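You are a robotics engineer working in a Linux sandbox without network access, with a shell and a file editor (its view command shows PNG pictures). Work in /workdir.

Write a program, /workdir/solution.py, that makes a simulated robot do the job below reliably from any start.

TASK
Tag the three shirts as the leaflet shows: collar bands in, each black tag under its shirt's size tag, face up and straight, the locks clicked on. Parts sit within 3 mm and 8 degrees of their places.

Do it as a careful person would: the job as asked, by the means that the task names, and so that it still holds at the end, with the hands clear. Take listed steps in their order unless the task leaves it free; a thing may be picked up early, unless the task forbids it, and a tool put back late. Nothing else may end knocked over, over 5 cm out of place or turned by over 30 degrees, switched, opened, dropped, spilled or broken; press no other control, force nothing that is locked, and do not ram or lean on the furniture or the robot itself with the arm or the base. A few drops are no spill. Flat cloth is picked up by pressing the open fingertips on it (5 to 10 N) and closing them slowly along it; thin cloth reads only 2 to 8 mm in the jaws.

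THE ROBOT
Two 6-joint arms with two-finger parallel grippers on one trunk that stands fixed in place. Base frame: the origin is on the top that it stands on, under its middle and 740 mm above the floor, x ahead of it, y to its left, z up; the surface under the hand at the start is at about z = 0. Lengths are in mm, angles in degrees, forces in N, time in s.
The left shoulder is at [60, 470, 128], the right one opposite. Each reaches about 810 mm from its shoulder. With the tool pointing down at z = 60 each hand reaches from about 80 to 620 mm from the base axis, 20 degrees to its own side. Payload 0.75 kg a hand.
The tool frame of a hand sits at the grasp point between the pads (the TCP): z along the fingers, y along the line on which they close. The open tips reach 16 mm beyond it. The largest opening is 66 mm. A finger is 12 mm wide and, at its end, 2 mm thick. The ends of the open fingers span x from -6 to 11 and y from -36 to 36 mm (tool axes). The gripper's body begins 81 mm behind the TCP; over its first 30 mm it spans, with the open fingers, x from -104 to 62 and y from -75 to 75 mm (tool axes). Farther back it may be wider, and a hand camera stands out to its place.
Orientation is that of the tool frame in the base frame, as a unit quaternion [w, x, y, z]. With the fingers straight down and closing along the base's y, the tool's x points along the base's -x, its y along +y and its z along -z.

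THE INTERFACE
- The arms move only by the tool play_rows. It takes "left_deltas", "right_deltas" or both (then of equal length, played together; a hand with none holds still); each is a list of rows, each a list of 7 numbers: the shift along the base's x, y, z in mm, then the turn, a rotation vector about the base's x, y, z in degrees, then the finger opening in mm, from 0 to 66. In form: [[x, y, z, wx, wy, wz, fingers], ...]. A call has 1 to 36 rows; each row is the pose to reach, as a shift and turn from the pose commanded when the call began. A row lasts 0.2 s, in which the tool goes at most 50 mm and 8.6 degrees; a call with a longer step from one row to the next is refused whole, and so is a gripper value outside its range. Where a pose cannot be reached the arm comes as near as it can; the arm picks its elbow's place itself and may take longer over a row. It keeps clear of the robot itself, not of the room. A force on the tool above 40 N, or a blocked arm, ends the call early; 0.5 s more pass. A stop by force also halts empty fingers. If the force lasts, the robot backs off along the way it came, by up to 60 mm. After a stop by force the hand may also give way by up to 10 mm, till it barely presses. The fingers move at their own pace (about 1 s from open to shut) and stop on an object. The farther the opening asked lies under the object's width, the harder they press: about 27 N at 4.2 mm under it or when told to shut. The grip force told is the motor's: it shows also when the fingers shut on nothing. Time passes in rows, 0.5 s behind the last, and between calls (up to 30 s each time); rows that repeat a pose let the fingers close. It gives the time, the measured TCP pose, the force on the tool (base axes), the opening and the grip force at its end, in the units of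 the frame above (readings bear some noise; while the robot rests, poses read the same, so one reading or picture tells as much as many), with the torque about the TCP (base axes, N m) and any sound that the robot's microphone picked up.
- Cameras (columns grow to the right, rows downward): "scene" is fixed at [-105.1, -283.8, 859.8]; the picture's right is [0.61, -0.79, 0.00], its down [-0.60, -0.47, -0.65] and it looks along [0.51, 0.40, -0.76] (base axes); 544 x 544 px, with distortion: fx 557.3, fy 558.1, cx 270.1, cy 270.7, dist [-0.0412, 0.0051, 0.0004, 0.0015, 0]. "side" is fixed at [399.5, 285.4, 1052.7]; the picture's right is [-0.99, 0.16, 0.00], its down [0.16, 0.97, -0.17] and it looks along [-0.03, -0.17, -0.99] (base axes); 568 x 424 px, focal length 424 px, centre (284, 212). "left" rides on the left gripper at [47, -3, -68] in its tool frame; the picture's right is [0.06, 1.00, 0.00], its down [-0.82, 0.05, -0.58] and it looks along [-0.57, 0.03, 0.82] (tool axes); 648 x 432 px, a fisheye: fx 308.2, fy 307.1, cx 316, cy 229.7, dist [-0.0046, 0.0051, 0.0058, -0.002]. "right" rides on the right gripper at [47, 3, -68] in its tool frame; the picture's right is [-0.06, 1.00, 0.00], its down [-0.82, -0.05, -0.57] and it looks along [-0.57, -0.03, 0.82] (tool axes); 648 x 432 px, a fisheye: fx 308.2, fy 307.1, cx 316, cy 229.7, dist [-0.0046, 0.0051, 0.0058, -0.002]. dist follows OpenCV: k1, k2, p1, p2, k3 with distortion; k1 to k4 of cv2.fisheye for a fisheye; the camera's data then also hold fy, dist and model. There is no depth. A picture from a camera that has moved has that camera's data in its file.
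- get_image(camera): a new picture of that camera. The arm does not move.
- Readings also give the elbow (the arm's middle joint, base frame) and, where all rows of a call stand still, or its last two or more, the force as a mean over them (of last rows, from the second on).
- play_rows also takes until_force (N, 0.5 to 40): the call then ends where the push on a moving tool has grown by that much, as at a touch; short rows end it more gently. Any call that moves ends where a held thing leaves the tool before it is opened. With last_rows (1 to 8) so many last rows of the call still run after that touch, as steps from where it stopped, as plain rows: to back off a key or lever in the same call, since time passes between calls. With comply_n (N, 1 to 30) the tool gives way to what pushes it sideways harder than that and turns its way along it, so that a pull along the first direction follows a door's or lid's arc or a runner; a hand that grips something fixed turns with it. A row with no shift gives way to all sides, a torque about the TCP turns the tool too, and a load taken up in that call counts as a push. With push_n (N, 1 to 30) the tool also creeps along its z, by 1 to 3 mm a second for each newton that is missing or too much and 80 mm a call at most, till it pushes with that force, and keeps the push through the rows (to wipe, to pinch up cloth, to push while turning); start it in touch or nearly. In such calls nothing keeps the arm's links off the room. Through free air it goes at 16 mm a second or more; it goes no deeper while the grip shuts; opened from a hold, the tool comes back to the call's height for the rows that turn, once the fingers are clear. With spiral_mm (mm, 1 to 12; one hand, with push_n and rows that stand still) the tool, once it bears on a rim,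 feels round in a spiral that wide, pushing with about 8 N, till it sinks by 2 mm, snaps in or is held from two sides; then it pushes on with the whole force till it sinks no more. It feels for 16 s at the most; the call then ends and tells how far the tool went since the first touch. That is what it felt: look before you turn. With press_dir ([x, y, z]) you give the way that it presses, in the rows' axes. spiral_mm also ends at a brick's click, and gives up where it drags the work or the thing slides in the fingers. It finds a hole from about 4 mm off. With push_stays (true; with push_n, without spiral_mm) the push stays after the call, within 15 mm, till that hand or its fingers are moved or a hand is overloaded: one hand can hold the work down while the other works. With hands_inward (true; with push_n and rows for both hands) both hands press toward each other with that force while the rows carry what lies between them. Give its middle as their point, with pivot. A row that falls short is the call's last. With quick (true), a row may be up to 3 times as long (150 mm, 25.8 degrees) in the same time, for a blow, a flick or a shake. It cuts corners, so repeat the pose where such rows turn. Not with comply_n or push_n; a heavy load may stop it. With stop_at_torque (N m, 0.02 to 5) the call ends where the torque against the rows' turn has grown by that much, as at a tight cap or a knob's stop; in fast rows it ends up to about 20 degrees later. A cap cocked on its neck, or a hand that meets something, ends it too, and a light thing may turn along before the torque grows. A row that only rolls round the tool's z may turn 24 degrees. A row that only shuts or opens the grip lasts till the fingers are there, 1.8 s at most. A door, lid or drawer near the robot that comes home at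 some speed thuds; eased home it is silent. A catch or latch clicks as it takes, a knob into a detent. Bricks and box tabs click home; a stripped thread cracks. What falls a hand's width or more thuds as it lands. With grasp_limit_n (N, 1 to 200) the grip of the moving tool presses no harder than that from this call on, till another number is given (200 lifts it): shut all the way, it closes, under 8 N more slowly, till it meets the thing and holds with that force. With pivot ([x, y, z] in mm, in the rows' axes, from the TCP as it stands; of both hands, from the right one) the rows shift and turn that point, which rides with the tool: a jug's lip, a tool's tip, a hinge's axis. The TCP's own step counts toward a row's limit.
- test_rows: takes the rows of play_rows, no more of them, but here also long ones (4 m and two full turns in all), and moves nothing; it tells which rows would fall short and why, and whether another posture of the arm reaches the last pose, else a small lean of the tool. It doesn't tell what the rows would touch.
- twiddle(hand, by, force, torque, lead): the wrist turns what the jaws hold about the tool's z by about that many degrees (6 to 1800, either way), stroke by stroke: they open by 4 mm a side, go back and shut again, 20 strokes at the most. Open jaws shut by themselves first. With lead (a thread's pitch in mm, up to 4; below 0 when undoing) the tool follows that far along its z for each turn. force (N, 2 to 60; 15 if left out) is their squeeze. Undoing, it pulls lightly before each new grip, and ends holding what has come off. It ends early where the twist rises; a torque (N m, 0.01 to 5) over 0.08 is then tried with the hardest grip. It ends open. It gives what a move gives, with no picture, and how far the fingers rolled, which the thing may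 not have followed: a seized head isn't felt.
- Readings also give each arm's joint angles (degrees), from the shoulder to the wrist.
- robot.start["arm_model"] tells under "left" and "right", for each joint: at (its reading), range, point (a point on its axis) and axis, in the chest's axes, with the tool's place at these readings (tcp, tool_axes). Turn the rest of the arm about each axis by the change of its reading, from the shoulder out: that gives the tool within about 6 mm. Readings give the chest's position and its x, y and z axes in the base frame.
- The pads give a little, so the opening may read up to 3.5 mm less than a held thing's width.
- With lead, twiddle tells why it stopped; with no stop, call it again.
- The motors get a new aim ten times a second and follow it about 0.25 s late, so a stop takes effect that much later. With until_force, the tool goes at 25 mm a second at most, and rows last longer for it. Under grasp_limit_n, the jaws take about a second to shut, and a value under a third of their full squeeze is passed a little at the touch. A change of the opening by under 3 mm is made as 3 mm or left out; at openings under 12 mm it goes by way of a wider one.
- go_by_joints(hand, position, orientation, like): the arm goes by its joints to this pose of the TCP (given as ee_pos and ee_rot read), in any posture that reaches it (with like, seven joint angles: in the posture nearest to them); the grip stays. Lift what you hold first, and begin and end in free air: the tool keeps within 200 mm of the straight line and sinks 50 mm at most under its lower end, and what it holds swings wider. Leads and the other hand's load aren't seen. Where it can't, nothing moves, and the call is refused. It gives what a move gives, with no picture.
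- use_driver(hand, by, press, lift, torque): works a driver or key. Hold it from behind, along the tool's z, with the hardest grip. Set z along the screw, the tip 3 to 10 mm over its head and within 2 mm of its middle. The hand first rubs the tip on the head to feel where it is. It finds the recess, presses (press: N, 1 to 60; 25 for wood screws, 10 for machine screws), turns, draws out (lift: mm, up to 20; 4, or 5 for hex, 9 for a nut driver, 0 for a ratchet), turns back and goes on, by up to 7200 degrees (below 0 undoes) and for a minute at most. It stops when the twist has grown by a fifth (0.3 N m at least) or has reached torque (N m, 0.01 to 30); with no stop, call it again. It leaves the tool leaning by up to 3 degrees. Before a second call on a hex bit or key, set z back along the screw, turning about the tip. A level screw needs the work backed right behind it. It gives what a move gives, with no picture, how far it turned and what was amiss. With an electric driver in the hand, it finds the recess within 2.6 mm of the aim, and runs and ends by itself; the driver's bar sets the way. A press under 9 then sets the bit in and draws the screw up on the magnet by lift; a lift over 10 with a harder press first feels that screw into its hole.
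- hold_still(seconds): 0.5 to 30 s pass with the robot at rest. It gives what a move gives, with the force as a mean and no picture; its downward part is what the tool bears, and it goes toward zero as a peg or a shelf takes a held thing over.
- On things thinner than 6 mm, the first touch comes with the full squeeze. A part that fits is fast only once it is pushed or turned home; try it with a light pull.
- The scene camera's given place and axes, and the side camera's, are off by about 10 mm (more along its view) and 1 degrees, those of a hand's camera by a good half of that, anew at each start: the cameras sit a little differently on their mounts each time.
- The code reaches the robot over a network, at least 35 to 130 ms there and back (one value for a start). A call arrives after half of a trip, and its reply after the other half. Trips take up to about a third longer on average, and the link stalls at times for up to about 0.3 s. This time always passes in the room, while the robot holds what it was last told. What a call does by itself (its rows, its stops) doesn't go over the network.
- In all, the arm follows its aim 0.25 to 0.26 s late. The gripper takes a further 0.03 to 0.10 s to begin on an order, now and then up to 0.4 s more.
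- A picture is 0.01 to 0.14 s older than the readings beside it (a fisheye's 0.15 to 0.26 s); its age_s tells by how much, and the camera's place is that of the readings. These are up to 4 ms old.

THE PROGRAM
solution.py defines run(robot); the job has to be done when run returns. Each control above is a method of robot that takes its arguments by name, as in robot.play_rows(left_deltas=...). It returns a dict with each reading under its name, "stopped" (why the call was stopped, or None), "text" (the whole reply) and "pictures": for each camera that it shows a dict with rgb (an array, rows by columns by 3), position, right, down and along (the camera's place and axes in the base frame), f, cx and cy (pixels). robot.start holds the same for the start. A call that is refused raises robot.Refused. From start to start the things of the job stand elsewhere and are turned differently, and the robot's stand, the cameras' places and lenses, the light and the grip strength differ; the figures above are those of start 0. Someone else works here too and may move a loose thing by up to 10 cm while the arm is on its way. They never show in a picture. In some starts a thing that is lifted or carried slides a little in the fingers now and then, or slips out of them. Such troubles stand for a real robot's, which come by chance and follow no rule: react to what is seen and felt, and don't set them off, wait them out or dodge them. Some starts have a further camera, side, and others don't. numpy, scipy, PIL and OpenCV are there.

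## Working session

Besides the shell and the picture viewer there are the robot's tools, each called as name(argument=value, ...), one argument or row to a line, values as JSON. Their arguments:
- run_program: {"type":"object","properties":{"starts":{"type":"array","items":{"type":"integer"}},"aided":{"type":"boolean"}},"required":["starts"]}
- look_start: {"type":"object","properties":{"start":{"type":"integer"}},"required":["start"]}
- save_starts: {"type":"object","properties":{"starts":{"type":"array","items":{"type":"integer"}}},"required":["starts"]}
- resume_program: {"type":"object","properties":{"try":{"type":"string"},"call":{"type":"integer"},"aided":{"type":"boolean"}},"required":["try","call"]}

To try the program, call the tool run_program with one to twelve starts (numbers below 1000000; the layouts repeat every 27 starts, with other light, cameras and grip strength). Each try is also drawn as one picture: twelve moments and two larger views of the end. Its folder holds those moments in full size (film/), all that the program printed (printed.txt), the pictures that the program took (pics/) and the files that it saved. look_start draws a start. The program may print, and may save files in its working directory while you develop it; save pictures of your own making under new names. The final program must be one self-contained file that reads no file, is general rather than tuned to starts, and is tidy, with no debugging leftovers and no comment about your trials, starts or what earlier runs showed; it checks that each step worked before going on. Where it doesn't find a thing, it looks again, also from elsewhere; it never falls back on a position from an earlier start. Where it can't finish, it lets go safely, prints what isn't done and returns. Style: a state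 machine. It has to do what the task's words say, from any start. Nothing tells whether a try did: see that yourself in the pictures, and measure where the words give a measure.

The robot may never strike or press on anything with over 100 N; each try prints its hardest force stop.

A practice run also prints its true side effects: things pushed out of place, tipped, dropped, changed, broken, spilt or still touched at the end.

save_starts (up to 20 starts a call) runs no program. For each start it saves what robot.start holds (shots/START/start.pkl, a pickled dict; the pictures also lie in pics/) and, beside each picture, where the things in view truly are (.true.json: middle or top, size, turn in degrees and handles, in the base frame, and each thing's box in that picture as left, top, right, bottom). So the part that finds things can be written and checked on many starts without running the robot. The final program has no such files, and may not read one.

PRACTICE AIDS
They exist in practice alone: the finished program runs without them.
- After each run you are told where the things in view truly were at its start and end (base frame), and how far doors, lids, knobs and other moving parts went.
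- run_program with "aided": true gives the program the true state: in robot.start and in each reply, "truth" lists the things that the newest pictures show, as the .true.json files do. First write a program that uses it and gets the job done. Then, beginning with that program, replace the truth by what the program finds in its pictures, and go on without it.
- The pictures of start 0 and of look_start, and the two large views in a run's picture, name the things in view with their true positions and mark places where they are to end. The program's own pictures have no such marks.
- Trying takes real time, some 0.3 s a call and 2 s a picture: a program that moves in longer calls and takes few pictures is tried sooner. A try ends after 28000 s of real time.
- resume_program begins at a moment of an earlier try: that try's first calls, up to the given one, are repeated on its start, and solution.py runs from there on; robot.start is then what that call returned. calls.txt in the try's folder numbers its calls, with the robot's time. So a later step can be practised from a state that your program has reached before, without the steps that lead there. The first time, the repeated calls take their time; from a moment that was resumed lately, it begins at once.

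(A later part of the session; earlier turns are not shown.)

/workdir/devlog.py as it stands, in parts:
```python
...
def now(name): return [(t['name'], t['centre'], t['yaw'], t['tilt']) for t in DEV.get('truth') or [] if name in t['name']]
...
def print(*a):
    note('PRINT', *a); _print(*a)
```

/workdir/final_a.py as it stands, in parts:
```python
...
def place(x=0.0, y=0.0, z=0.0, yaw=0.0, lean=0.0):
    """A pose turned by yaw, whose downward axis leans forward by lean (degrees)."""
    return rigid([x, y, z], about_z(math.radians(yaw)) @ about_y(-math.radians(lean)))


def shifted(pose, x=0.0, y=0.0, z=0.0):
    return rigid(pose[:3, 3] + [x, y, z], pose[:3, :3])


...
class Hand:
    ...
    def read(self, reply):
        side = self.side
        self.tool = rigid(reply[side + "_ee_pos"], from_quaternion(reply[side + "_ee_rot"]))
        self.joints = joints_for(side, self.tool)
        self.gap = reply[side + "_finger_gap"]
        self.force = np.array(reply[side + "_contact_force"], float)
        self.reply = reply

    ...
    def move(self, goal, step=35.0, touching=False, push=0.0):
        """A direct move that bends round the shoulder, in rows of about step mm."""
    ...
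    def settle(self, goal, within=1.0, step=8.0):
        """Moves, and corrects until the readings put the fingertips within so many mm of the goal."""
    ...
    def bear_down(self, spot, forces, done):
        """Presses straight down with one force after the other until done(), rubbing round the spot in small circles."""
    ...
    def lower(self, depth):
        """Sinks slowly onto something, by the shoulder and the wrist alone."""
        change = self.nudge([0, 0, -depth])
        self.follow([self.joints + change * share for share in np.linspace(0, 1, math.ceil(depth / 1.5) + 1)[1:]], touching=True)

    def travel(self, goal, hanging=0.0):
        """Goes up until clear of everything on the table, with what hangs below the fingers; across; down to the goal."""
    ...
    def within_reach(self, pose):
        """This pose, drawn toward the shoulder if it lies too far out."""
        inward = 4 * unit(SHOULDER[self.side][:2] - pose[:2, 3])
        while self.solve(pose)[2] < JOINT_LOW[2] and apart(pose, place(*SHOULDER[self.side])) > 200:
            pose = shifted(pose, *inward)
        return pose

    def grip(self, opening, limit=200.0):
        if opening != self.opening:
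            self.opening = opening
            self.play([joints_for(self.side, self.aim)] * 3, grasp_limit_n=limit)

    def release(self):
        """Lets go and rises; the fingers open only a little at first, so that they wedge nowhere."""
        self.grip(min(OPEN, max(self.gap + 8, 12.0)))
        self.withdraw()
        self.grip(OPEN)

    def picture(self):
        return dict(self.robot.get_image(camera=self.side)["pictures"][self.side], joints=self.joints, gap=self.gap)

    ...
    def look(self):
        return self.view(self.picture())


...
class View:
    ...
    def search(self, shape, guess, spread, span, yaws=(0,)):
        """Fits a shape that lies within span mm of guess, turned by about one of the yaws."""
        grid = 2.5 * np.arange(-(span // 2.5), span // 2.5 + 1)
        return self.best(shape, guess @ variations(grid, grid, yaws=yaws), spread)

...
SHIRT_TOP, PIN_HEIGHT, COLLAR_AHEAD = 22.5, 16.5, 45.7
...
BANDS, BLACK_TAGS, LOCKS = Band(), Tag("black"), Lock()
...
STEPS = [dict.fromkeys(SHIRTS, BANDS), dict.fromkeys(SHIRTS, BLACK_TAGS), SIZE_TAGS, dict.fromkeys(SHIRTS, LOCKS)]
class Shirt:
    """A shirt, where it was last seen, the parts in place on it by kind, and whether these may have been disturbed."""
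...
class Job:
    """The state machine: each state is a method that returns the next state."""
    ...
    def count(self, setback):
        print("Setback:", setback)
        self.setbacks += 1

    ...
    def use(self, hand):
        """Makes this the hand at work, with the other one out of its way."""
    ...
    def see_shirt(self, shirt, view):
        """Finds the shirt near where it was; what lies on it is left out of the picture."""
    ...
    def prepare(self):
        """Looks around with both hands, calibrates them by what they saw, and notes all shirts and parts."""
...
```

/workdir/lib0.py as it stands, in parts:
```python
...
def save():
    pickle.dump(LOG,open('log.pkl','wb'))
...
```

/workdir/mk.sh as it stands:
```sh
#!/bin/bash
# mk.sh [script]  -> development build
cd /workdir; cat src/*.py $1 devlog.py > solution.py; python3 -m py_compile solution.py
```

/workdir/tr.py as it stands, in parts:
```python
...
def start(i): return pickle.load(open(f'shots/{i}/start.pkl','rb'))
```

resume_program(
  try="047_start211",
  call=457,
  aided=true,
)

```text
start 211: the program ran to its end; ended at 1084 s after 53 calls; force stops 0; side effects: none; picture: runs/049_start211/film.png
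truly, at the start (base frame, mm): shirt board middle [277.0, 75.0, 20.0], turned -91.0 degrees; collar band middle [219.0, 474.0, 10.0], turned -84.0 degrees; black hang tag middle [479.0, 322.0, 14.0], turned -87.0 degrees; size six tag middle [496.0, 77.0, 14.0], turned -87.0 degrees; collar band middle [329.0, 479.0, 10.0], turned -90.0 degrees; black hang tag middle [489.0, 159.0, 14.0], turned -87.0 degrees; size four tag middle [508.0, -87.0, 14.0], turned -87.0 degrees; collar band middle [509.0, 430.0, 10.0], turned -119.0 degrees; black hang tag middle [499.0, -5.0, 14.0], turned -87.0 degrees; size eight tag middle [484.0, 241.0, 14.0], turned -87.0 degrees; tag lock middle [530.0, -165.0, 12.0], turned 93.0 degrees; tag lock middle [496.0, -209.0, 12.0], turned 93.0 degrees; tag lock middle [535.0, -249.0, 12.0], turned 93.0 degrees; guide bar middle [345.0, -660.0, 21.0], turned -90.0 degrees; red string cone middle [460.0, -660.0, 58.0], turned 90.0 degrees; white string cone middle [460.0, -748.0, 58.0], turned 90.0 degrees
truly, at the end (base frame, mm): shirt board middle [276.0, 74.0, 20.0], turned -91.0 degrees; collar band middle [360.0, 73.0, 32.0], turned -92.0 degrees; black hang tag middle [278.0, 287.0, 25.0], turned -91.0 degrees; size six tag middle [284.0, 286.0, 25.0], turned -91.0 degrees; collar band middle [361.0, 286.0, 32.0], turned -90.0 degrees; black hang tag middle [275.0, 75.0, 25.0], turned -91.0 degrees; size four tag middle [283.0, 72.0, 25.0], turned -89.0 degrees; collar band middle [356.0, -139.0, 32.0], turned -91.0 degrees; black hang tag middle [273.0, -140.0, 25.0], turned -91.0 degrees; size eight tag middle [276.0, -139.0, 25.0], turned -91.0 degrees; tag lock middle [315.0, 287.0, 35.0], turned 92.0 degrees; tag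 lock middle [313.0, 74.0, 35.0], turned 116.0 degrees; tag lock middle [310.0, -139.0, 37.0], turned 105.0 degrees; tag rack middle [499.0, 43.0, 7.0], turned -87.0 degrees; tagging leaflet middle [681.0, 86.0, 133.0], turned -92.0 degrees
8 gap on the lock 12.7 gap after rising 12.7 heard '' [('tag lock', [315.0, 287.0, 35.0], 92.0, 0), ('tag lock', [313.0, 74.0, 35.0], 116.0, 0), ('tag lock', [310.0, -140.0, 58.0], 106.0, 5)]
e "solution.py", line 1730, in run
    try: _run(Spy(robot))
         ~~~~^^^^^^^^^^^^
  File "solution.py", line 1656, in run
    hand.move(shifted(hand.pose, z=22), 2, touching=True)
    ~~~~~~~~~^^^^^^^^^^^^^^^^^^^^^^^^^^^^^^^^^^^^^^^^^^^^
  File "solution.py", line 287, in move
    self.follow([np.clip(self.solve(pose), JOINT_LOW - 0.07, JOINT_HIGH + 0.07) for pose in poses], touching, push)
    ~~~~~~~~~~~^^^^^^^^^^^^^^^^^^^^^^^^^^^^^^^^^^^^^^^^^^^^^^^^^^^^^^^^^^^^^^^^^^^^^^^^^^^^^^^^^^^^^^^^^^^^^^^^^^^^
  File "solution.py", line 264, in follow
    self.play(path + path[-1:] * REST_ROWS + [last + self.lead(last, 0)] * REST_ROWS)
    ~~~~~~~~~^^^^^^^^^^^^^^^^^^^^^^^^^^^^^^^^^^^^^^^^^^^^^^^^^^^^^^^^^^^^^^^^^^^^^^^^
  File "solution.py", line 224, in play
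    raise Setback(f"the {self.side} arm was stopped: {self.reply['stopped']}")
<run_path>.Setback: the right arm was stopped: stopped in row 10 (right hand): the held thing left the tool; the commanded pose is now the measured one
```

```bash
cd /workdir && cat pr.sh; python3 - <<'E'
import pickle, numpy as np
np.set_printoptions(precision=1, suppress=True, linewidth=170)
D=pickle.load(open('runs/049_start211/log.pkl','rb'))
for i,(n,kw,r) in enumerate(D['calls']):
    if i>=30 and n!='get_image' and n!='test_rows': print(i+1,n,r['right_ee_pos'],r['right_contact_force'],r['right_finger_gap'],r['right_grip_force'],r.get('heard'),r['stopped'])
E
./mk.sh
```

```text
#!/bin/bash
# pr.sh run-glob [grep pattern]
for d in /workdir/runs/$1; do echo "== $d"; grep -E "${2:-.}" $d/notes.txt | sed -E 's/  +/ /g; s/\[ /[/g; s/ \]/]/g; s/ hits / h/; s/ share / s/; s/ doubt / d/' | cut -c1-${W:-150}; done
32 play_rows [259.8, -134.1, 93.9] [-4.3, -7.1, -2.8] 65.6 0.2 None None
34 play_rows [308.3, -136.0, 74.6] [-2.6, -3.3, -0.7] 65.6 0.0 None None
36 play_rows [309.0, -135.7, 75.0] [1.4, 2.8, 0.9] 33.5 0.1 None None
37 play_rows [308.0, -135.2, 51.6] [2.4, 5.3, -1.2] 33.5 0.0 None None
38 play_rows [308.3, -134.9, 51.5] [4.0, 9.0, 0.3] 12.7 2.4 None None
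39 play_rows [308.5, -136.4, 71.9] [0.0, 1.3, -3.3] 12.7 2.9 None None
41 play_rows [308.3, -136.3, 71.8] [-1.4, 0.6, -2.4] 20.5 0.1 None None
42 play_rows [308.2, -136.9, 91.5] [1.0, 2.9, 0.7] 20.5 0.0 None None
43 play_rows [308.0, -137.8, 91.5] [-3.2, -8.0, -4.6] 65.9 0.1 None None
44 play_rows [269.7, 70.7, 98.4] [-7.4, -21.0, -7.4] 65.9 0.2 None None
46 play_rows [309.3, 79.0, 74.5] [3.0, 11.2, 1.6] 65.9 0.0 None None
48 play_rows [309.4, 79.0, 74.5] [-0.1, 0.5, -1.0] 33.8 0.1 None None
49 play_rows [309.5, 76.4, 45.0] [7.7, 26.4, 0.5] 33.8 0.1 None None
50 play_rows [309.0, 75.7, 52.2] [3.6, 9.7, 1.3] 33.8 0.1 None None
51 play_rows [309.2, 77.1, 50.3] [5.4, 20.3, 1.8] 33.8 0.0 None None
52 play_rows [309.0, 76.8, 48.4] [-2.7, -10.5, -0.6] 12.7 3.2 None None
53 play_rows [308.2, 76.7, 66.5] [5.2, 18.7, 2.9] 0.0 0.7 None stopped in row 10 (right hand): the held thing left the tool; the commanded pose is now the measured one
```

run_program(
  starts=[211],
  aided=true,
)

```text
start 211: the program ran to its end; ended at 841 s after 400 calls; force stops 0; side effects: none; picture: runs/050_start211/film.png
truly, at the start (base frame, mm): shirt board middle [277.0, 75.0, 20.0], turned -91.0 degrees; collar band middle [219.0, 474.0, 10.0], turned -84.0 degrees; black hang tag middle [479.0, 322.0, 14.0], turned -87.0 degrees; size six tag middle [496.0, 77.0, 14.0], turned -87.0 degrees; collar band middle [329.0, 479.0, 10.0], turned -90.0 degrees; black hang tag middle [489.0, 159.0, 14.0], turned -87.0 degrees; size four tag middle [508.0, -87.0, 14.0], turned -87.0 degrees; collar band middle [509.0, 430.0, 10.0], turned -119.0 degrees; black hang tag middle [499.0, -5.0, 14.0], turned -87.0 degrees; size eight tag middle [484.0, 241.0, 14.0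], turned -87.0 degrees; tag lock middle [530.0, -165.0, 12.0], turned 93.0 degrees; tag lock middle [496.0, -209.0, 12.0], turned 93.0 degrees; tag lock middle [535.0, -249.0, 12.0], turned 93.0 degrees; guide bar middle [345.0, -660.0, 21.0], turned -90.0 degrees; red string cone middle [460.0, -660.0, 58.0], turned 90.0 degrees; white string cone middle [460.0, -748.0, 58.0], turned 90.0 degrees
truly, at the end (base frame, mm): shirt board middle [276.0, 75.0, 20.0], turned -91.0 degrees; collar band middle [359.0, 75.0, 32.0], turned -92.0 degrees; black hang tag middle [278.0, 288.0, 25.0], turned -91.0 degrees; size six tag middle [284.0, 289.0, 25.0], turned -90.0 degrees; collar band middle [362.0, 286.0, 32.0], turned -90.0 degrees; black hang tag middle [275.0, 74.0, 25.0], turned -91.0 degrees; size four tag middle [283.0, 75.0, 25.0], turned -91.0 degrees; collar band middle [357.0, -138.0, 32.0], turned -90.0 degrees; black hang tag middle [273.0, -138.0, 25.0], turned -90.0 degrees; size eight tag middle [278.0, -139.0, 25.0], turned -90.0 degrees; tag lock middle [316.0, 288.0, 35.0], turned 95.0 degrees; tag lock middle [313.0, 75.0, 35.0], turned 114.0 degrees; tag lock middle [311.0, -138.0, 35.0], turned 103.0 degrees; thumb nut middle [310.0, -425.0, 7.0], turned 90.0 degrees; thumb nut middle [250.0, -425.0, 7.0], turned 90.0 degrees; eyelet middle [370.0, -425.0, 8.0], turned 90.0 degrees
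Shirt 6 is tagged.
Shirt 4 is tagged.
Shirt 8 is tagged.
```

```bash
cd /workdir && python3 - <<'E'
from PIL import Image
d='runs/047_start211/pics/'
names=['467_right','469_right','485_right','505_right']
im=Image.new('RGB',(1280,880))
for k,n in enumerate(names):
    a=Image.open(d+n+'.png').crop((156,100,476,320)).resize((640,440),Image.LANCZOS)
    im.paste(a,(640*(k%2),440*(k//2)))
im.save('v/a.png')
E
W=150 ./pr.sh '050*' 'bear|cap|check lock'
```

```text
== /workdir/runs/050_start211
c319 v116 cap [1.46 0.09 5.28] [-0.4 1.5 0.5]
c322 v116 bear 12 [0.92 0.45 -0.56] [0.7 -1.2 10.5] 
c323 v116 bear 17 [0.75 0.51 -1.74] [4.5 -2.9 8.1] snap
c329 v118 check lock h47 s0.94 d0.49/0.10 [0.1 -0.1 0.5 -0.1 -0. -0.] [([316.0, 288.0, 35.0], 95.0, 0)]
c351 v125 cap [0.95 0.48 6.12] [6.7 17.7 2.8]
c354 v125 bear 12 [1.06 0.01 -0.7] [5.4 17.3 18.7] 
c355 v125 bear 17 [1.32 0. -1.89] [6. 18.7 21.8] snap
c362 v127 check lock h46 s0.92 d0.51/0.10 [0.2 -0.1 0.2 19.7 -0. -0.] [([313.0, 75.0, 35.0], 114.0, 0)]
c382 v134 cap [1.66 0.58 5.36] [2. 2.7 -0.3]
c385 v134 bear 12 [0.51 -0.66 -0.43] [2.2 4.3 12.5] 
c386 v134 bear 17 [0.57 -0.72 -0.52] [2.9 4.6 17.1] 
c387 v134 bear 22 [0.39 -0.48 -0.81] [3.7 5.4 21.9] 
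c388 v134 bear 27 [0.2 -0.62 -2.06] [-0.6 -1.2 21.4] 
c389 v134 bear 32 [-0.11 -0.64 -4.74] [5.9 5.1 24.4] snap
c396 v136 check lock h46 s0.92 d0.50/0.10 [0.1 -0. 0. -0.6 -0. -0.] [([311.0, -138.0, 35.0], 103.0, 0)]
```

View /workdir/v/a.png

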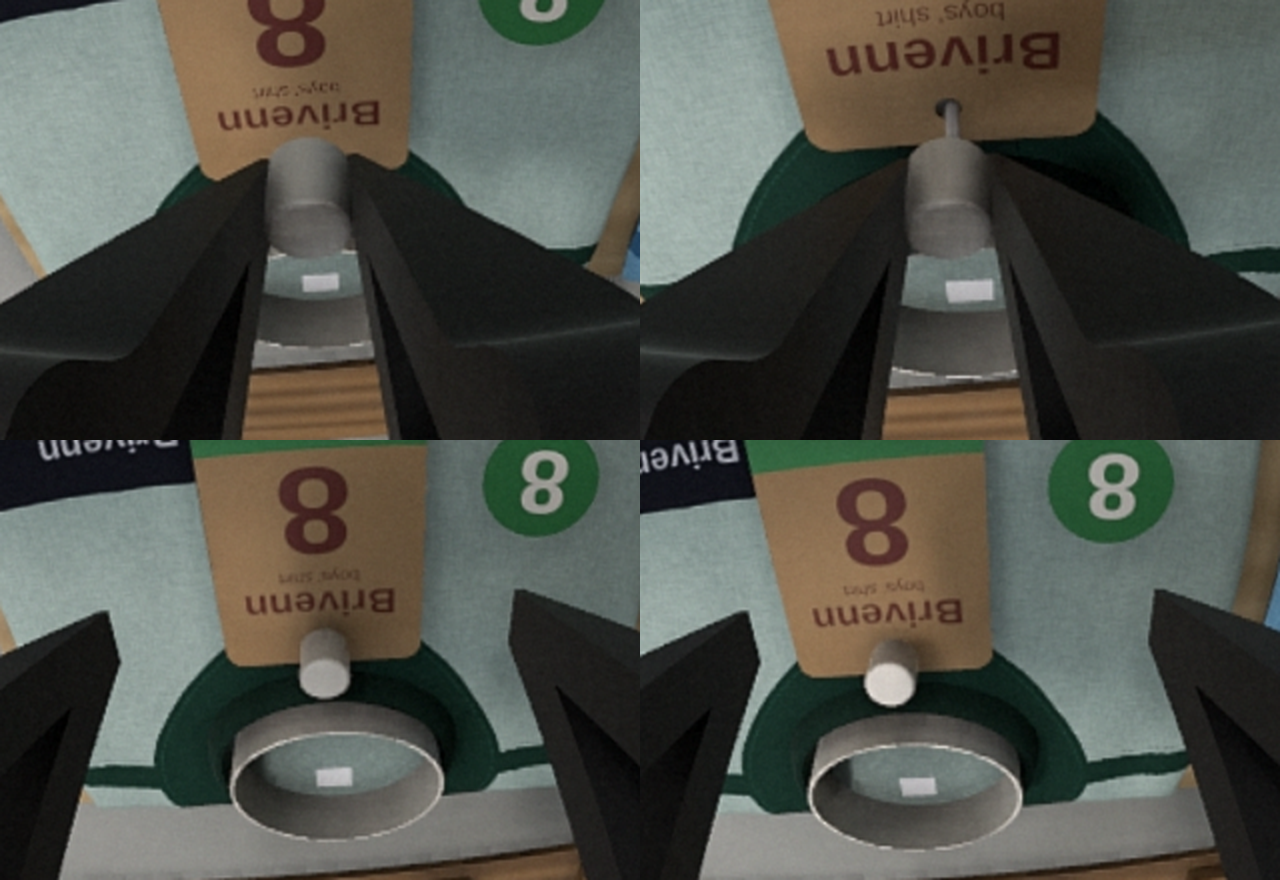

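```bash
cd /workdir && cat > snaps.py <<'E'
import pickle, glob, numpy as np, sys, collections
C=collections.Counter()
for f in sorted(glob.glob('runs/*/log.pkl')):
    try: D=pickle.load(open(f,'rb')); calls=D['calls']
    except Exception as e: continue
    for i,c in enumerate(calls):
        try: n,kw,r=c
        except Exception: break
        h=r.get('heard')
        if h: C[h]+=1
        if h and 'pop' in h:
            side='left' if 'left_deltas' in kw else 'right'
            print(f,i+1,side)
            for j in range(i-3,min(i+22,len(calls))):
                n,kw,r=calls[j]
                if n=='play_rows': print('   ',j+1,r[side+'_ee_pos'],r[side+'_contact_force'],r[side+'_finger_gap'],r.get('heard') or '',r['stopped'] or '')
print(C)
E
python3 snaps.py | cut -c1-150 | head -120
```

```text
runs/040_start5/log.pkl 345 left
    342 [339.6, 275.0, 47.0] [-3.1, 1.2, 20.7] 12.2  
    343 [339.8, 275.2, 45.8] [-3.4, 2.7, 22.0] 12.1  
    344 [339.4, 274.9, 43.1] [-0.9, 0.1, 28.2] 12.1 snap 
    345 [339.4, 274.8, 44.4] [-0.5, 0.8, -1.5] 12.1 pop 
    346 [339.4, 274.8, 44.4] [-0.5, -0.4, 0.4] 34.1  
    347 [338.6, 275.3, 69.3] [-4.7, 2.9, -1.2] 34.1  
    348 [338.6, 275.3, 69.3] [-4.8, 3.5, -0.4] 66.0  
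    349 [337.8, 275.6, 77.6] [-1.6, 0.8, -3.0] 66.0  
    350 [309.9, 275.6, 98.3] [3.6, -3.1, -0.8] 66.0  
    352 [308.4, 276.9, 98.6] [1.7, -1.4, -3.1] 66.0  
    354 [301.4, 399.5, 189.8] [-0.8, -0.6, 0.0] 66.0  
    355 [301.4, 399.5, 189.8] [-0.2, -0.1, -0.2] 66.0  
    357 [301.4, 399.5, 189.8] [-0.2, -0.1, 0.9] 66.0  
    359 [301.4, 399.5, 189.8] [-0.8, -0.2, 0.2] 66.0  
    360 [301.4, 399.5, 189.8] [0.4, 0.5, 0.8] 66.0  
    361 [301.4, 399.5, 189.8] [0.1, 0.2, -0.8] 66.0  
    362 [301.4, 399.5, 189.8] [-0.3, 0.1, 0.2] 66.0  
    364 [301.4, 399.5, 189.8] [0.0, -0.5, 0.4] 66.0  
    366 [301.4, 399.5, 189.8] [-0.6, -0.5, 0.0] 66.0  
Counter({'snap': 173, 'thud, thud, thud': 1, 'pop': 1})
```

```bash
cd /workdir && cat > e18.py <<'E'


def run(robot):
    print('start heard', robot.start.get('heard'))
    robot.start['pictures'] = {s: robot.get_image(camera=s)['pictures'][s] for s in ('left', 'right')}
    print(now('lock'))
    job = Job(robot)
    for size, y in ((6, 287), (4, 74), (8, -139)):
        shirt = job.shirts[size] = Shirt(size)
        shirt.pose = place(313, y, SHIRT_TOP)
        shirt.wears = {step[size]: None for step in STEPS}
    job.prepare()
    shirt = job.shirts[8]
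    hand = job.use(job.hands['right'])
    for forces in ((10, 16, 21, 25, 28, 31, 20, 12), (20, 30, 33, 36, 39)):
        hand.travel(hand.within_reach(shirt.pose @ place(-45, 0, 60, 0, 6)))
        job.see_shirt(shirt, hand.look())
        print(now('lock')[-1])
        tips = shirt.pose @ LOCKS.seat @ place(lean=16) @ place(5.5)
        hand.grip(0.0)
        hand.move(shifted(tips, z=14), 12)
        hand.settle(shifted(tips, z=5), 0.7)
        hand.heard = ""
        hand.lower(5)
        hand.picture()
        hand.bear_down(hand.pose, forces, lambda: hand.clicked)
        hand.picture()
        hand.release()
        print(forces, hand.heard)
        if hand.clicked: break
E
./mk.sh e18.py
```

```text
(no output)
```

resume_program(
  try="047_start211",
  call=457,
  aided=true,
)

```text
start 211: the program ran to its end; ended at 1075 s after 47 calls; force stops 1, the hardest at 41 N; side effects: tag lock is still touched; picture: runs/051_start211/film.png
truly, at the start (base frame, mm): shirt board middle [277.0, 75.0, 20.0], turned -91.0 degrees; collar band middle [219.0, 474.0, 10.0], turned -84.0 degrees; black hang tag middle [479.0, 322.0, 14.0], turned -87.0 degrees; size six tag middle [496.0, 77.0, 14.0], turned -87.0 degrees; collar band middle [329.0, 479.0, 10.0], turned -90.0 degrees; black hang tag middle [489.0, 159.0, 14.0], turned -87.0 degrees; size four tag middle [508.0, -87.0, 14.0], turned -87.0 degrees; collar band middle [509.0, 430.0, 10.0], turned -119.0 degrees; black hang tag middle [499.0, -5.0, 14.0], turned -87.0 degrees; size eight tag middle [484.0, 241.0, 14.0], turned -87.0 degrees; tag lock middle [530.0, -165.0, 12.0], turned 93.0 degrees; tag lock middle [496.0, -209.0, 12.0], turned 93.0 degrees; tag lock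 middle [535.0, -249.0, 12.0], turned 93.0 degrees; guide bar middle [345.0, -660.0, 21.0], turned -90.0 degrees; red string cone middle [460.0, -660.0, 58.0], turned 90.0 degrees; white string cone middle [460.0, -748.0, 58.0], turned 90.0 degrees
truly, at the end (base frame, mm): shirt board middle [276.0, 74.0, 20.0], turned -91.0 degrees; collar band middle [360.0, 73.0, 32.0], turned -92.0 degrees; black hang tag middle [278.0, 287.0, 25.0], turned -91.0 degrees; size six tag middle [284.0, 286.0, 25.0], turned -91.0 degrees; collar band middle [361.0, 286.0, 32.0], turned -90.0 degrees; black hang tag middle [275.0, 75.0, 25.0], turned -91.0 degrees; size four tag middle [283.0, 72.0, 25.0], turned -89.0 degrees; collar band middle [356.0, -138.0, 32.0], turned -91.0 degrees; black hang tag middle [273.0, -140.0, 25.0], turned -91.0 degrees; size eight tag middle [277.0, -139.0, 25.0], turned -91.0 degrees; tag lock middle [315.0, 287.0, 35.0], turned 92.0 degrees; tag lock middle [313.0, 74.0, 35.0], turned 116.0 degrees; tag lock middle [310.0, -139.0, 35.0], turned 112.0 degrees; tag rack middle [499.0, 43.0, 7.0], turned -87.0 degrees; thumb nut middle [310.0, -425.0, 7.0], turned 90.0 degrees; eyelet middle [370.0, -425.0, 8.0], turned 90.0 degrees
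start heard None
[('tag lock', [315.0, 287.0, 35.0], 92.0, 0), ('tag lock', [313.0, 74.0, 35.0], 116.0, 0), ('tag lock', [310.0, -139.0, 35.0], 112.0, 10)]
('tag lock', [310.0, -139.0, 35.0], 112.0, 10)
Traceback (most recent call last):
  File "solution.py", line 1733, in run
    try: _run(Spy(robot))
         ~~~~^^^^^^^^^^^^
  File "solution.py", line 1658, in run
    hand.bear_down(hand.pose, forces, lambda: hand.clicked)
    ~~~~~~~~~~~~~~^^^^^^^^^^^^^^^^^^^^^^^^^^^^^^^^^^^^^^^^^
  File "solution.py", line 325, in bear_down
    self.play([loaded + aside for aside in circle])
    ~~~~~~~~~^^^^^^^^^^^^^^^^^^^^^^^^^^^^^^^^^^^^^^
  File "solution.py", line 224, in play
    raise Setback(f"the {self.side} arm was stopped: {self.reply['stopped']}")
<run_path>.Setback: the right arm was stopped: stopped in row 6 (right hand): the force on the tool passed its limit at 41 N (the readings are from after the stop); the commanded pose is now the measured one
```

```bash
cd /workdir && W=150 ./pr.sh '051*' 'bear|PRINT'; ls runs/051*/pics | tail -8
```

```text
== /workdir/runs/051_start211
c0 v-1 PRINT start heard None
c2 v-1 PRINT [('tag lock', [315.0, 287.0, 35.0], 92.0, 0), ('tag lock', [313.0, 74.0, 35.0], 116.0, 0), ('tag lock', [310.0, -139.0, 35.0], 112.0, 10)
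c33 v26 PRINT ('tag lock', [310.0, -139.0, 35.0], 112.0, 10)
c42 v26 bear 10 [0.05 -0.13 -0.04] [0.4 0.8 13.8] 
c43 v26 bear 16 [0.15 -0.13 -0.04] [-2.6 -4.6 17.] 
c44 v26 bear 21 [0.15 -0.13 -0.04] [-1.9 -4.5 24.] 
c45 v26 bear 25 [0.15 -0.12 -0.05] [-3.9 -8.8 21.9] 
c46 v26 bear 28 [0.15 -0.03 -0.04] [-2.5 -3.2 28.6] 
c47 v26 PRINT Traceback (most recent call last):
 hand.bear_down(hand.pose, forces, lambda: hand.clicked)
 File "solution.py", line 325, in bear_down
541_left.json
541_left.png
544_left.json
544_left.png
546_right.json
546_right.png
554_right.json
554_right.png
```

```bash
cd /workdir && cat > e19.py <<'E'


def run(robot):
    s = robot.start
    print('heard', s.get('heard'), s['right_ee_pos'], s['right_contact_force'], s['right_finger_gap'])
    r = robot.get_image(camera='right')
    print([t for t in r['truth'] if 'lock' in t['name']][-1:])
E
./mk.sh e19.py; grep -h 'check lock' runs/*/notes.txt | grep -o '\], [-0-9.]*, [0-9]*)\]' | awk -F', ' '{print $3}' | sort | uniq -c
```

```text
    170 0)]
      2 1)]
      1 10)]
      2 2)]
      1 3)]
      1 4)]
      4 5)]
      1 6)]
      2 7)]
      2 88)]
```

resume_program(
  try="047_start211",
  call=427,
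  aided=true,
)

```text
start 211: the program ran to its end; ended at 913 s after 1 calls; force stops 0; side effects: size tag is still touched; tag lock is still touched; picture: runs/052_start211/film.png
truly, at the start (base frame, mm): shirt board middle [277.0, 75.0, 20.0], turned -91.0 degrees; collar band middle [219.0, 474.0, 10.0], turned -84.0 degrees; black hang tag middle [479.0, 322.0, 14.0], turned -87.0 degrees; size six tag middle [496.0, 77.0, 14.0], turned -87.0 degrees; collar band middle [329.0, 479.0, 10.0], turned -90.0 degrees; black hang tag middle [489.0, 159.0, 14.0], turned -87.0 degrees; size four tag middle [508.0, -87.0, 14.0], turned -87.0 degrees; collar band middle [509.0, 430.0, 10.0], turned -119.0 degrees; black hang tag middle [499.0, -5.0, 14.0], turned -87.0 degrees; size eight tag middle [484.0, 241.0, 14.0], turned -87.0 degrees; tag lock middle [530.0, -165.0, 12.0], turned 93.0 degrees; tag lock middle [496.0, -209.0, 12.0], turned 93.0 degrees; tag lock middle [535.0, -249.0, 12.0], turned 93.0 degrees; guide bar middle [345.0, -660.0, 21.0], turned -90.0 degrees; red string cone middle [460.0, -660.0, 58.0], turned 90.0 degrees; white string cone middle [460.0, -748.0, 58.0], turned 90.0 degrees
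truly, at the end (base frame, mm): shirt board middle [276.0, 75.0, 20.0], turned -91.0 degrees; collar band middle [360.0, 73.0, 32.0], turned -92.0 degrees; black hang tag middle [278.0, 288.0, 25.0], turned -91.0 degrees; size six tag middle [284.0, 287.0, 25.0], turned -91.0 degrees; collar band middle [361.0, 286.0, 32.0], turned -90.0 degrees; black hang tag middle [275.0, 75.0, 25.0], turned -91.0 degrees; size four tag middle [283.0, 72.0, 25.0], turned -89.0 degrees; collar band middle [356.0, -138.0, 32.0], turned -91.0 degrees; black hang tag middle [273.0, -139.0, 25.0], turned -91.0 degrees; size eight tag middle [276.0, -139.0, 25.0], turned -91.0 degrees; tag lock middle [315.0, 287.0, 35.0], turned 92.0 degrees; tag lock middle [313.0, 74.0, 35.0], turned 116.0 degrees; tag lock middle [310.0, -139.0, 36.0], turned 107.0 degrees; tag rack middle [499.0, 43.0, 7.0], turned -87.0 degrees; thumb nut middle [310.0, -425.0, 7.0], turned 90.0 degrees; eyelet middle [370.0, -425.0, 8.0], turned 90.0 degrees
heard None [311.9, -137.1, 43.9] [1.5, 1.0, 20.5] 12.2
[{'name': 'tag lock', 'centre': [310.0, -139.0, 36.0], 'size': [13.0, 13.0, 14.0], 'yaw': 102.0, 'tilt': 0, 'foot_top_z': [29.0, 43.0]}]
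```

```bash
cd /workdir; ls runs/052*/pics | tail -3
```

```text
480_right.json
480_right.png
```

```bash
cd /workdir && python3 - <<'E'
import glob,re,collections
F=collections.Counter()
for f in sorted(glob.glob('runs/*/notes.txt')):
    L=[re.sub(r'\s+',' ',l) for l in open(f) if re.search(r' (bear|cap|check lock) ',l)]
    groups=[]
    for l in L:
        if ' cap ' in l: groups.append([])
        if groups: groups[-1].append(l)
    for g in groups:
        checks=[l for l in g if 'check lock' in l]
        bears=[l for l in g if ' bear ' in l]
        if len(checks)==1 and bears and 'snap' in bears[-1]: F[bears[-1].split()[3]]+=1
        if len(checks)>1 or any(not re.search(r', 0\)\]',c) and '[(' in c for c in checks):
            s=''
            for l in g:
                w=l.split()
                if w[2]=='bear':
                    v=re.findall(r'\[([^\]]*)\]',l); s+=f" {w[3]}:{float(v[0].split()[2]):.1f}/{float(v[1].split()[2]):.0f}"+('S' if 'snap' in l else '')
                elif w[2]=='check':
                    m=re.search(r', ([\d.]+)\], [-\d.]+, (\d+)\)',l); v=re.findall(r'\[([^\]]*)\]',l)[0].split()
                    s+=f" CHK({v[0]},{v[1]},{v[2]};{m.groups() if m else ''})"
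            print(f.split('/')[1],s)
print(sorted(F.items(),key=lambda a:float(a[0])))
E
```

```text
028_start10  CHK(0.2,-0.2,1.8;('37.0', '0')) CHK(0.1,-0.2,0.3;('35.0', '0'))
028_start10  CHK(0.2,0.1,1.3;('37.0', '0')) CHK(0.1,-0.1,4.;('32.0', '88'))
028_start10  CHK(0.2,-0.2,1.6;('37.0', '0')) CHK(0.1,-0.1,0.3;('35.0', '0'))
028_start12  CHK(0.1,-0.2,1.5;('37.0', '0')) CHK(0.1,-0.2,0.5;('35.0', '0'))
028_start12  CHK(0.2,-0.,1.3;('37.0', '0')) CHK(0.2,-0.1,0.2;('35.0', '0'))
028_start12  CHK(0.2,0.2,1.5;('37.0', '0')) CHK(0.2,-0.,0.1;('35.0', '0'))
028_start7  CHK(0.2,-0.5,1.4;('37.0', '0')) CHK(0.2,-0.4,0.3;('35.0', '0')) CHK(0.2,-0.1,0.2;('35.0', '0'))
028_start7  CHK(0.2,-0.4,1.6;('37.0', '0')) CHK(0.1,-0.5,1.3;('37.0', '0')) CHK(0.2,-0.4,1.4;('37.0', '0')) CHK(0.1,-0.2,0.3;('35.0', '0'))
028_start7  CHK(0.2,0.1,1.9;('37.0', '0')) CHK(0.1,-0.2,0.4;('35.0', '0'))
028_start8  CHK(0.1,0.1,1.7;('37.0', '0')) CHK(0.1,0.1,0.7;('35.0', '5')) CHK(0.1,-0.2,0.4;('35.0', '0'))
028_start8  CHK(0.1,-0.2,1.;('37.0', '0')) CHK(0.,0.6,-0.1;('35.0', '7')) CHK(0.1,-0.,0.2;('35.0', '0'))
028_start8  CHK(0.1,-0.2,1.2;('37.0', '0')) CHK(0.1,-0.4,1.2;('37.0', '0')) CHK(0.1,-0.3,1.;('37.0', '0')) CHK(0.1,-0.,0.2;('35.0', '0'))
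028_start9  CHK(0.2,0.,1.1;('37.0', '0')) CHK(0.1,0.1,0.3;('35.0', '0')) CHK(0.2,-0.1,0.2;('35.0', '0'))
028_start9  CHK(0.1,0.1,1.5;('37.0', '0')) CHK(0.1,-0.1,2.7;('32.0', '88'))
028_start9  CHK(0.1,-0.1,1.5;('37.0', '0')) CHK(0.2,0.2,1.3;('37.0', '0')) CHK(0.1,-0.1,0.2;('35.0', '0'))
029_start7  CHK(0.2,-0.1,1.6;('37.0', '0')) CHK(0.,-0.6,-0.3;('35.0', '7')) CHK(0.1,-0.2,0.3;('35.0', '0'))
029_start7  CHK(0.2,-0.1,1.4;('37.0', '0')) CHK(0.,-0.6,-0.2;('35.0', '5')) CHK(0.1,-0.1,0.3;('35.0', '0'))
029_start7  CHK(0.1,-0.3,1.9;('37.0', '0')) CHK(0.,-0.1,0.4;('35.0', '0'))
029_start8  CHK(0.1,-0.1,1.8;('37.0', '0')) CHK(0.1,-0.2,0.4;('35.0', '0'))
029_start8  CHK(0.1,-0.1,1.6;('37.0', '0')) CHK(0.1,-0.1,0.1;('35.0', '0'))
029_start8  CHK(0.2,0.1,1.4;('37.0', '0')) CHK(0.1,-0.1,0.2;('35.0', '0'))
029_start9  CHK(0.2,-0.2,1.5;('37.0', '0')) CHK(0.2,-0.2,0.1;('35.0', '0'))
029_start9  CHK(0.2,0.,1.6;('37.0', '0')) CHK(0.2,-0.1,0.1;('35.0', '0'))
029_start9  CHK(0.2,-0.2,1.7;('37.0', '0')) CHK(0.1,-0.2,0.3;('35.0', '0'))
030_start8  CHK(0.,-0.,1.8;('31.0', '0')) CHK(0.2,0.1,1.3;('37.0', '0'))
031_start10  8:1.1/7 12:-0.2/4 16:-0.2/9 20:-0.3/10 24:-0.5/15 28:-0.6/20 CHK(0.1,-0.4,1.3;('37.0', '0')) 8:-0.2/9 12:-0.6/13 16:-0.7/15 20:-0.8/16 24:-0.8/21 28:-1.0/23 32:-1.3/24 20:-1.0/15 12:-0.9/14 20:-1.0/19 12:-1.1/13 28:-1.4/19 CHK(0.1,-0.1,1.7;('37.0', '0')) 8:-0.2/10 12:-0.3/16 16:-0.3/16 20:-0.3/19 24:-0.4/20 28:-0.4/23 32:-0.3/25 20:-0.2/22 12:-0.2/16 20:-0.1/20 12:0.0/17 28:-0.2/23 CHK(0.2,-0.3,1.8;('37.0', '0')) 8:-0.2/9 12:-0.3/16 16:-0.4/15 20:-0.3/19 24:-0.4/22 28:-0.5/20 32:-1.4/23S CHK(0.1,-0.2,0.3;('35.0', '0'))
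031_start10  8:0.1/6 12:0.1/11 16:0.0/14 20:-0.1/15 24:-0.1/18 28:-0.2/19 CHK(0.1,-0.,1.5;('37.0', '0')) 8:-0.2/12 12:-0.4/14 16:-0.6/14 20:-0.6/20 24:-1.4/20 28:-1.8/19 32:-1.9/24 20:-1.8/16 12:-1.8/12 20:-1.8/18 12:-1.8/14 28:-1.8/23 CHK(-0.,0.3,-0.2;('35.0', '4')) 8:-0.2/8 12:-0.3/14 16:-0.3/15 20:-0.3/23 24:-0.3/23 28:-0.3/27 32:-0.4/28 20:-0.3/17 12:-0.3/16 20:-0.3/18 12:-0.3/14 28:-0.3/25S CHK(0.1,-0.1,0.3;('35.0', '0'))
031_start7  8:0.7/5 12:0.1/8 16:-0.3/9 20:-0.3/9 24:-0.3/11 28:-0.3/17 CHK(0.2,-0.2,1.1;('37.0', '0')) 8:-0.2/11 12:-0.4/11 16:-0.5/13 20:-0.5/16 24:-0.8/21 CHK(0.1,-0.4,-0.4;('35.0', '2')) 8:-0.2/10 12:-0.3/11 16:-0.3/13 20:-0.3/15 24:-0.3/21 28:-0.4/24 32:-0.4/25 20:-0.4/18 12:-0.4/12 20:-0.4/16 12:-0.4/12 28:-0.4/20 CHK(0.1,-0.4,-0.3;('35.0', '1')) 8:-0.6/12 12:-0.6/11 16:-0.6/13 20:-0.6/16 24:-0.6/18 28:-0.7/20 32:-0.8/30 20:-0.7/17 12:-0.6/12 20:-0.6/18 12:-0.6/14 28:-0.6/22S CHK(0.2,-0.2,0.3;('35.0', '0'))
031_start7  2:7.4/5 2:5.4/4 8:-0.3/12 12:-0.3/8 16:-0.3/12 20:-0.4/17 24:-0.4/15 28:-0.4/22 CHK(0.2,-0.,1.8;('37.0', '0')) 8:-1.5/7 12:-1.6/14 16:-1.6/12 20:-2.4/14 24:-2.9/18 28:-2.9/18 32:-2.9/21 20:-3.1/15 12:-3.1/15 20:-3.1/16 12:-3.1/13 28:-3.1/28 CHK(-0.,0.4,-0.3;('35.0', '5')) 8:-0.2/10 12:-0.4/16 16:-0.4/13 20:-0.4/19 24:-0.4/18 28:-0.4/23 32:-0.4/32 20:-0.4/17 12:-0.3/16 20:-0.4/19 12:-0.4/14 28:-0.4/26S CHK(0.1,-0.1,0.3;('35.0', '0'))
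031_start7  8:-0.2/9 12:-1.0/10 16:-1.5/14 20:-2.3/17 24:-2.3/20 28:-2.4/25 CHK(-0.,-0.2,-0.3;('35.0', '2')) CHK(0.1,-0.1,0.4;('35.0', '0'))
031_start8  8:1.4/3 12:0.5/9 16:0.3/10 20:0.3/15 24:0.2/18 28:0.1/23 CHK(0.1,-0.2,1.4;('37.0', '0')) 8:0.0/7 12:-0.2/11 16:-0.2/15 20:-0.4/17 24:-0.5/21 28:-0.8/22 32:-1.6/24 20:-1.5/18 12:-1.5/11 20:-1.5/15 12:-1.3/11 28:-1.4/18 CHK(0.1,-0.4,0.7;('35.0', '1')) 8:-0.4/10 12:-0.4/11 16:-0.4/15 20:-0.5/16 24:-0.5/23 28:-0.5/24 32:-0.7/26 20:-0.5/20S CHK(0.,-0.3,0.4;('35.0', '0'))
031_start8  8:0.4/5 12:-0.8/6 16:-0.8/8 20:-1.0/15 24:-1.1/19 28:-1.1/18 CHK(0.1,-0.4,1.3;('37.0', '0')) 8:-0.1/10 12:-0.2/11 16:-0.3/13 20:-0.3/19 24:-0.3/22 28:-0.3/23 32:-1.3/23S CHK(0.1,-0.1,0.3;('35.0', '0'))
033_start14  12:-0.1/14 17:-0.4/19 22:-1.4/23 27:-2.3/25 32:-5.8/25 CHK(-0.,-0.3,-0.6;('35.0', '6')) 10:-0.4/14S CHK(0.1,-0.1,0.2;('35.0', '0'))
033_start17  12:2.6/13 17:2.4/17 22:2.2/20 27:1.9/24 32:1.8/27 CHK(0.2,-0.2,4.6;('40.0', '10'))
033_start17  12:-1.3/13 17:-2.2/16 22:-2.7/19 27:-3.5/22 CHK(-0.,-0.1,-0.5;('35.0', '3')) CHK(0.1,-0.,0.2;('35.0', '0'))
041_start108  12:-1.5/10 17:-1.6/16 22:-1.8/17 27:-1.9/18 32:-2.1/22 CHK(0.1,0.,1.2;) 10:-0.4/16 16:-0.5/18 21:-1.6/25S CHK(0.1,-0.2,0.3;)
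042_start119  12:-0.4/9 17:-1.5/13 22:-1.6/15 27:-1.8/20 32:-2.0/23 CHK(0.,-0.,-0.3;) 10:-0.4/15S CHK(0.1,-0.2,0.5;)
042_start142  12:-1.2/10 17:-1.4/12 22:-1.4/18 27:-1.6/18 32:-1.6/24 CHK(0.1,-0.2,1.5;) 10:-0.3/15 16:-0.5/18 21:-1.3/22S CHK(0.1,-0.1,0.4;)
042_start144  12:1.4/13 17:1.1/17 22:0.9/19 27:0.2/24 32:0.2/29 CHK(-0.,-0.1,-0.6;) 10:-0.3/14S CHK(0.2,-0.1,0.2;)
042_start147  12:-0.4/9 17:-0.8/15 22:-1.6/19 27:-1.6/23 32:-1.9/26 CHK(0.,-0.,-0.8;) 10:-2.8/12 16:-2.8/21 21:-2.9/28 25:-2.9/22 28:-2.9/29 31:-2.9/30 20:-2.7/18 12:-2.6/8 CHK(0.1,-0.2,0.6;)
044_start26  12:-1.7/12 17:-3.0/15 22:-3.1/23 CHK(-0.,-0.1,-0.5;('35.0', '5')) CHK(0.1,-0.1,0.3;('35.0', '0'))
[('12', 20), ('17', 54), ('20', 1), ('22', 27), ('24', 1), ('27', 10), ('32', 9)]
```

```bash
cd /workdir && python3 - <<'E'
import pickle, glob, collections
C=collections.Counter()
for f in sorted(glob.glob('runs/0[345]*/log.pkl')):
    try: D=pickle.load(open(f,'rb')); calls=D['calls']
    except Exception: continue
    s=[(i+1,n) for i,(n,kw,r) in enumerate(calls) if 'snap' in (r.get('heard') or '') or ('snap' in r.get('text',''))]
    for _,n in s: C[n]+=1
    if len(s) not in (0,3): print(f,s,open(f.replace('log.pkl','printed.txt')).read().count('is tagged'))
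    if '042_start147' in f: print(f,s)
print(C)
E
W=140 ./pr.sh '042_start147' 'bear|cap|check lock|PRINT' | tail -32
```

```text
runs/033_start17/log.pkl [(375, 'play_rows'), (416, 'play_rows')] 0
runs/042_start147/log.pkl [(418, 'play_rows'), (447, 'play_rows')] 3
runs/042_start147/log.pkl [(418, 'play_rows'), (447, 'play_rows')]
Counter({'play_rows': 136})
== /workdir/runs/042_start147
c362 v119 cap [1.26 -0.04 4.48] [0.3 0.1 -3.4]
c365 v119 bear 12 [0.87 0.62 -0.38] [1.3 -2. 8.6] 
c366 v119 bear 17 [0.85 0.52 -0.79] [1.2 -0.4 14.6] 
c367 v119 bear 22 [0.7 0.48 -1.57] [3.7 -0.9 18.9] 
c368 v119 bear 27 [0.61 0.55 -1.6] [4.5 -4.6 23.] 
c369 v119 bear 32 [0.51 0.49 -1.87] [0. 1.5 25.5] 
c376 v121 check lock h42 s0.84 d0.53/0.10 [0. -0. -0.8 -0.4 -0. -0.] []
c382 v121 bear 10 [-1.78 0.46 -2.83] [-5.7 2.8 11.9] 
c383 v121 bear 16 [-1.64 0.2 -2.84] [-5.6 -0.3 20.9] 
c384 v121 bear 21 [-1.4 0.04 -2.85] [-7.9 0.7 27.6] 
c385 v121 bear 25 [-1.16 -0.02 -2.85] [-8.9 6.2 22.2] 
c386 v121 bear 28 [-0.97 -0.23 -2.89] [-9.8 3.2 28.8] 
c387 v121 bear 31 [-0.75 -0.36 -2.91] [-9.6 2. 30.] 
c388 v121 bear 20 [-0.35 -0.23 -2.68] [-8.4 -0.6 18.] 
c389 v121 bear 12 [2.55 0.1 -2.61] [-1.1 -2.2 8.5] 
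c395 v123 check lock h42 s0.84 d0.51/0.10 [0.1 -0.2 0.6 -0.4 -0. 0.] []
c413 v130 cap [1.81 0.54 5.58] [-2.7 -2. -0.6]
c416 v130 bear 12 [0.73 0.22 0.12] [3.3 2.1 18.4] 
c417 v130 bear 17 [0.93 -0.1 0.01] [3.7 4.3 20.7] 
c418 v130 bear 22 [0.82 -0.55 -1.02] [2.6 2.2 22.6] snap
c425 v132 check lock h48 s0.96 d0.51/0.10 [0.1 -0.1 0.4 0.6 -0. 0.] []
c444 v139 cap [1.22 0.1 5.99] [0.8 1.3 -2.1]
c447 v139 bear 12 [1.02 0.27 -1.44] [-4.9 -11.2 10.] snap
c454 v141 check lock h47 s0.94 d0.52/0.10 [0.2 -0.1 0.2 20. -0. -0.] []
c458 v143 PRINT Shirt 6 is tagged.
c458 v143 PRINT Shirt 4 is tagged.
c458 v143 PRINT Shirt 8 is tagged.
```

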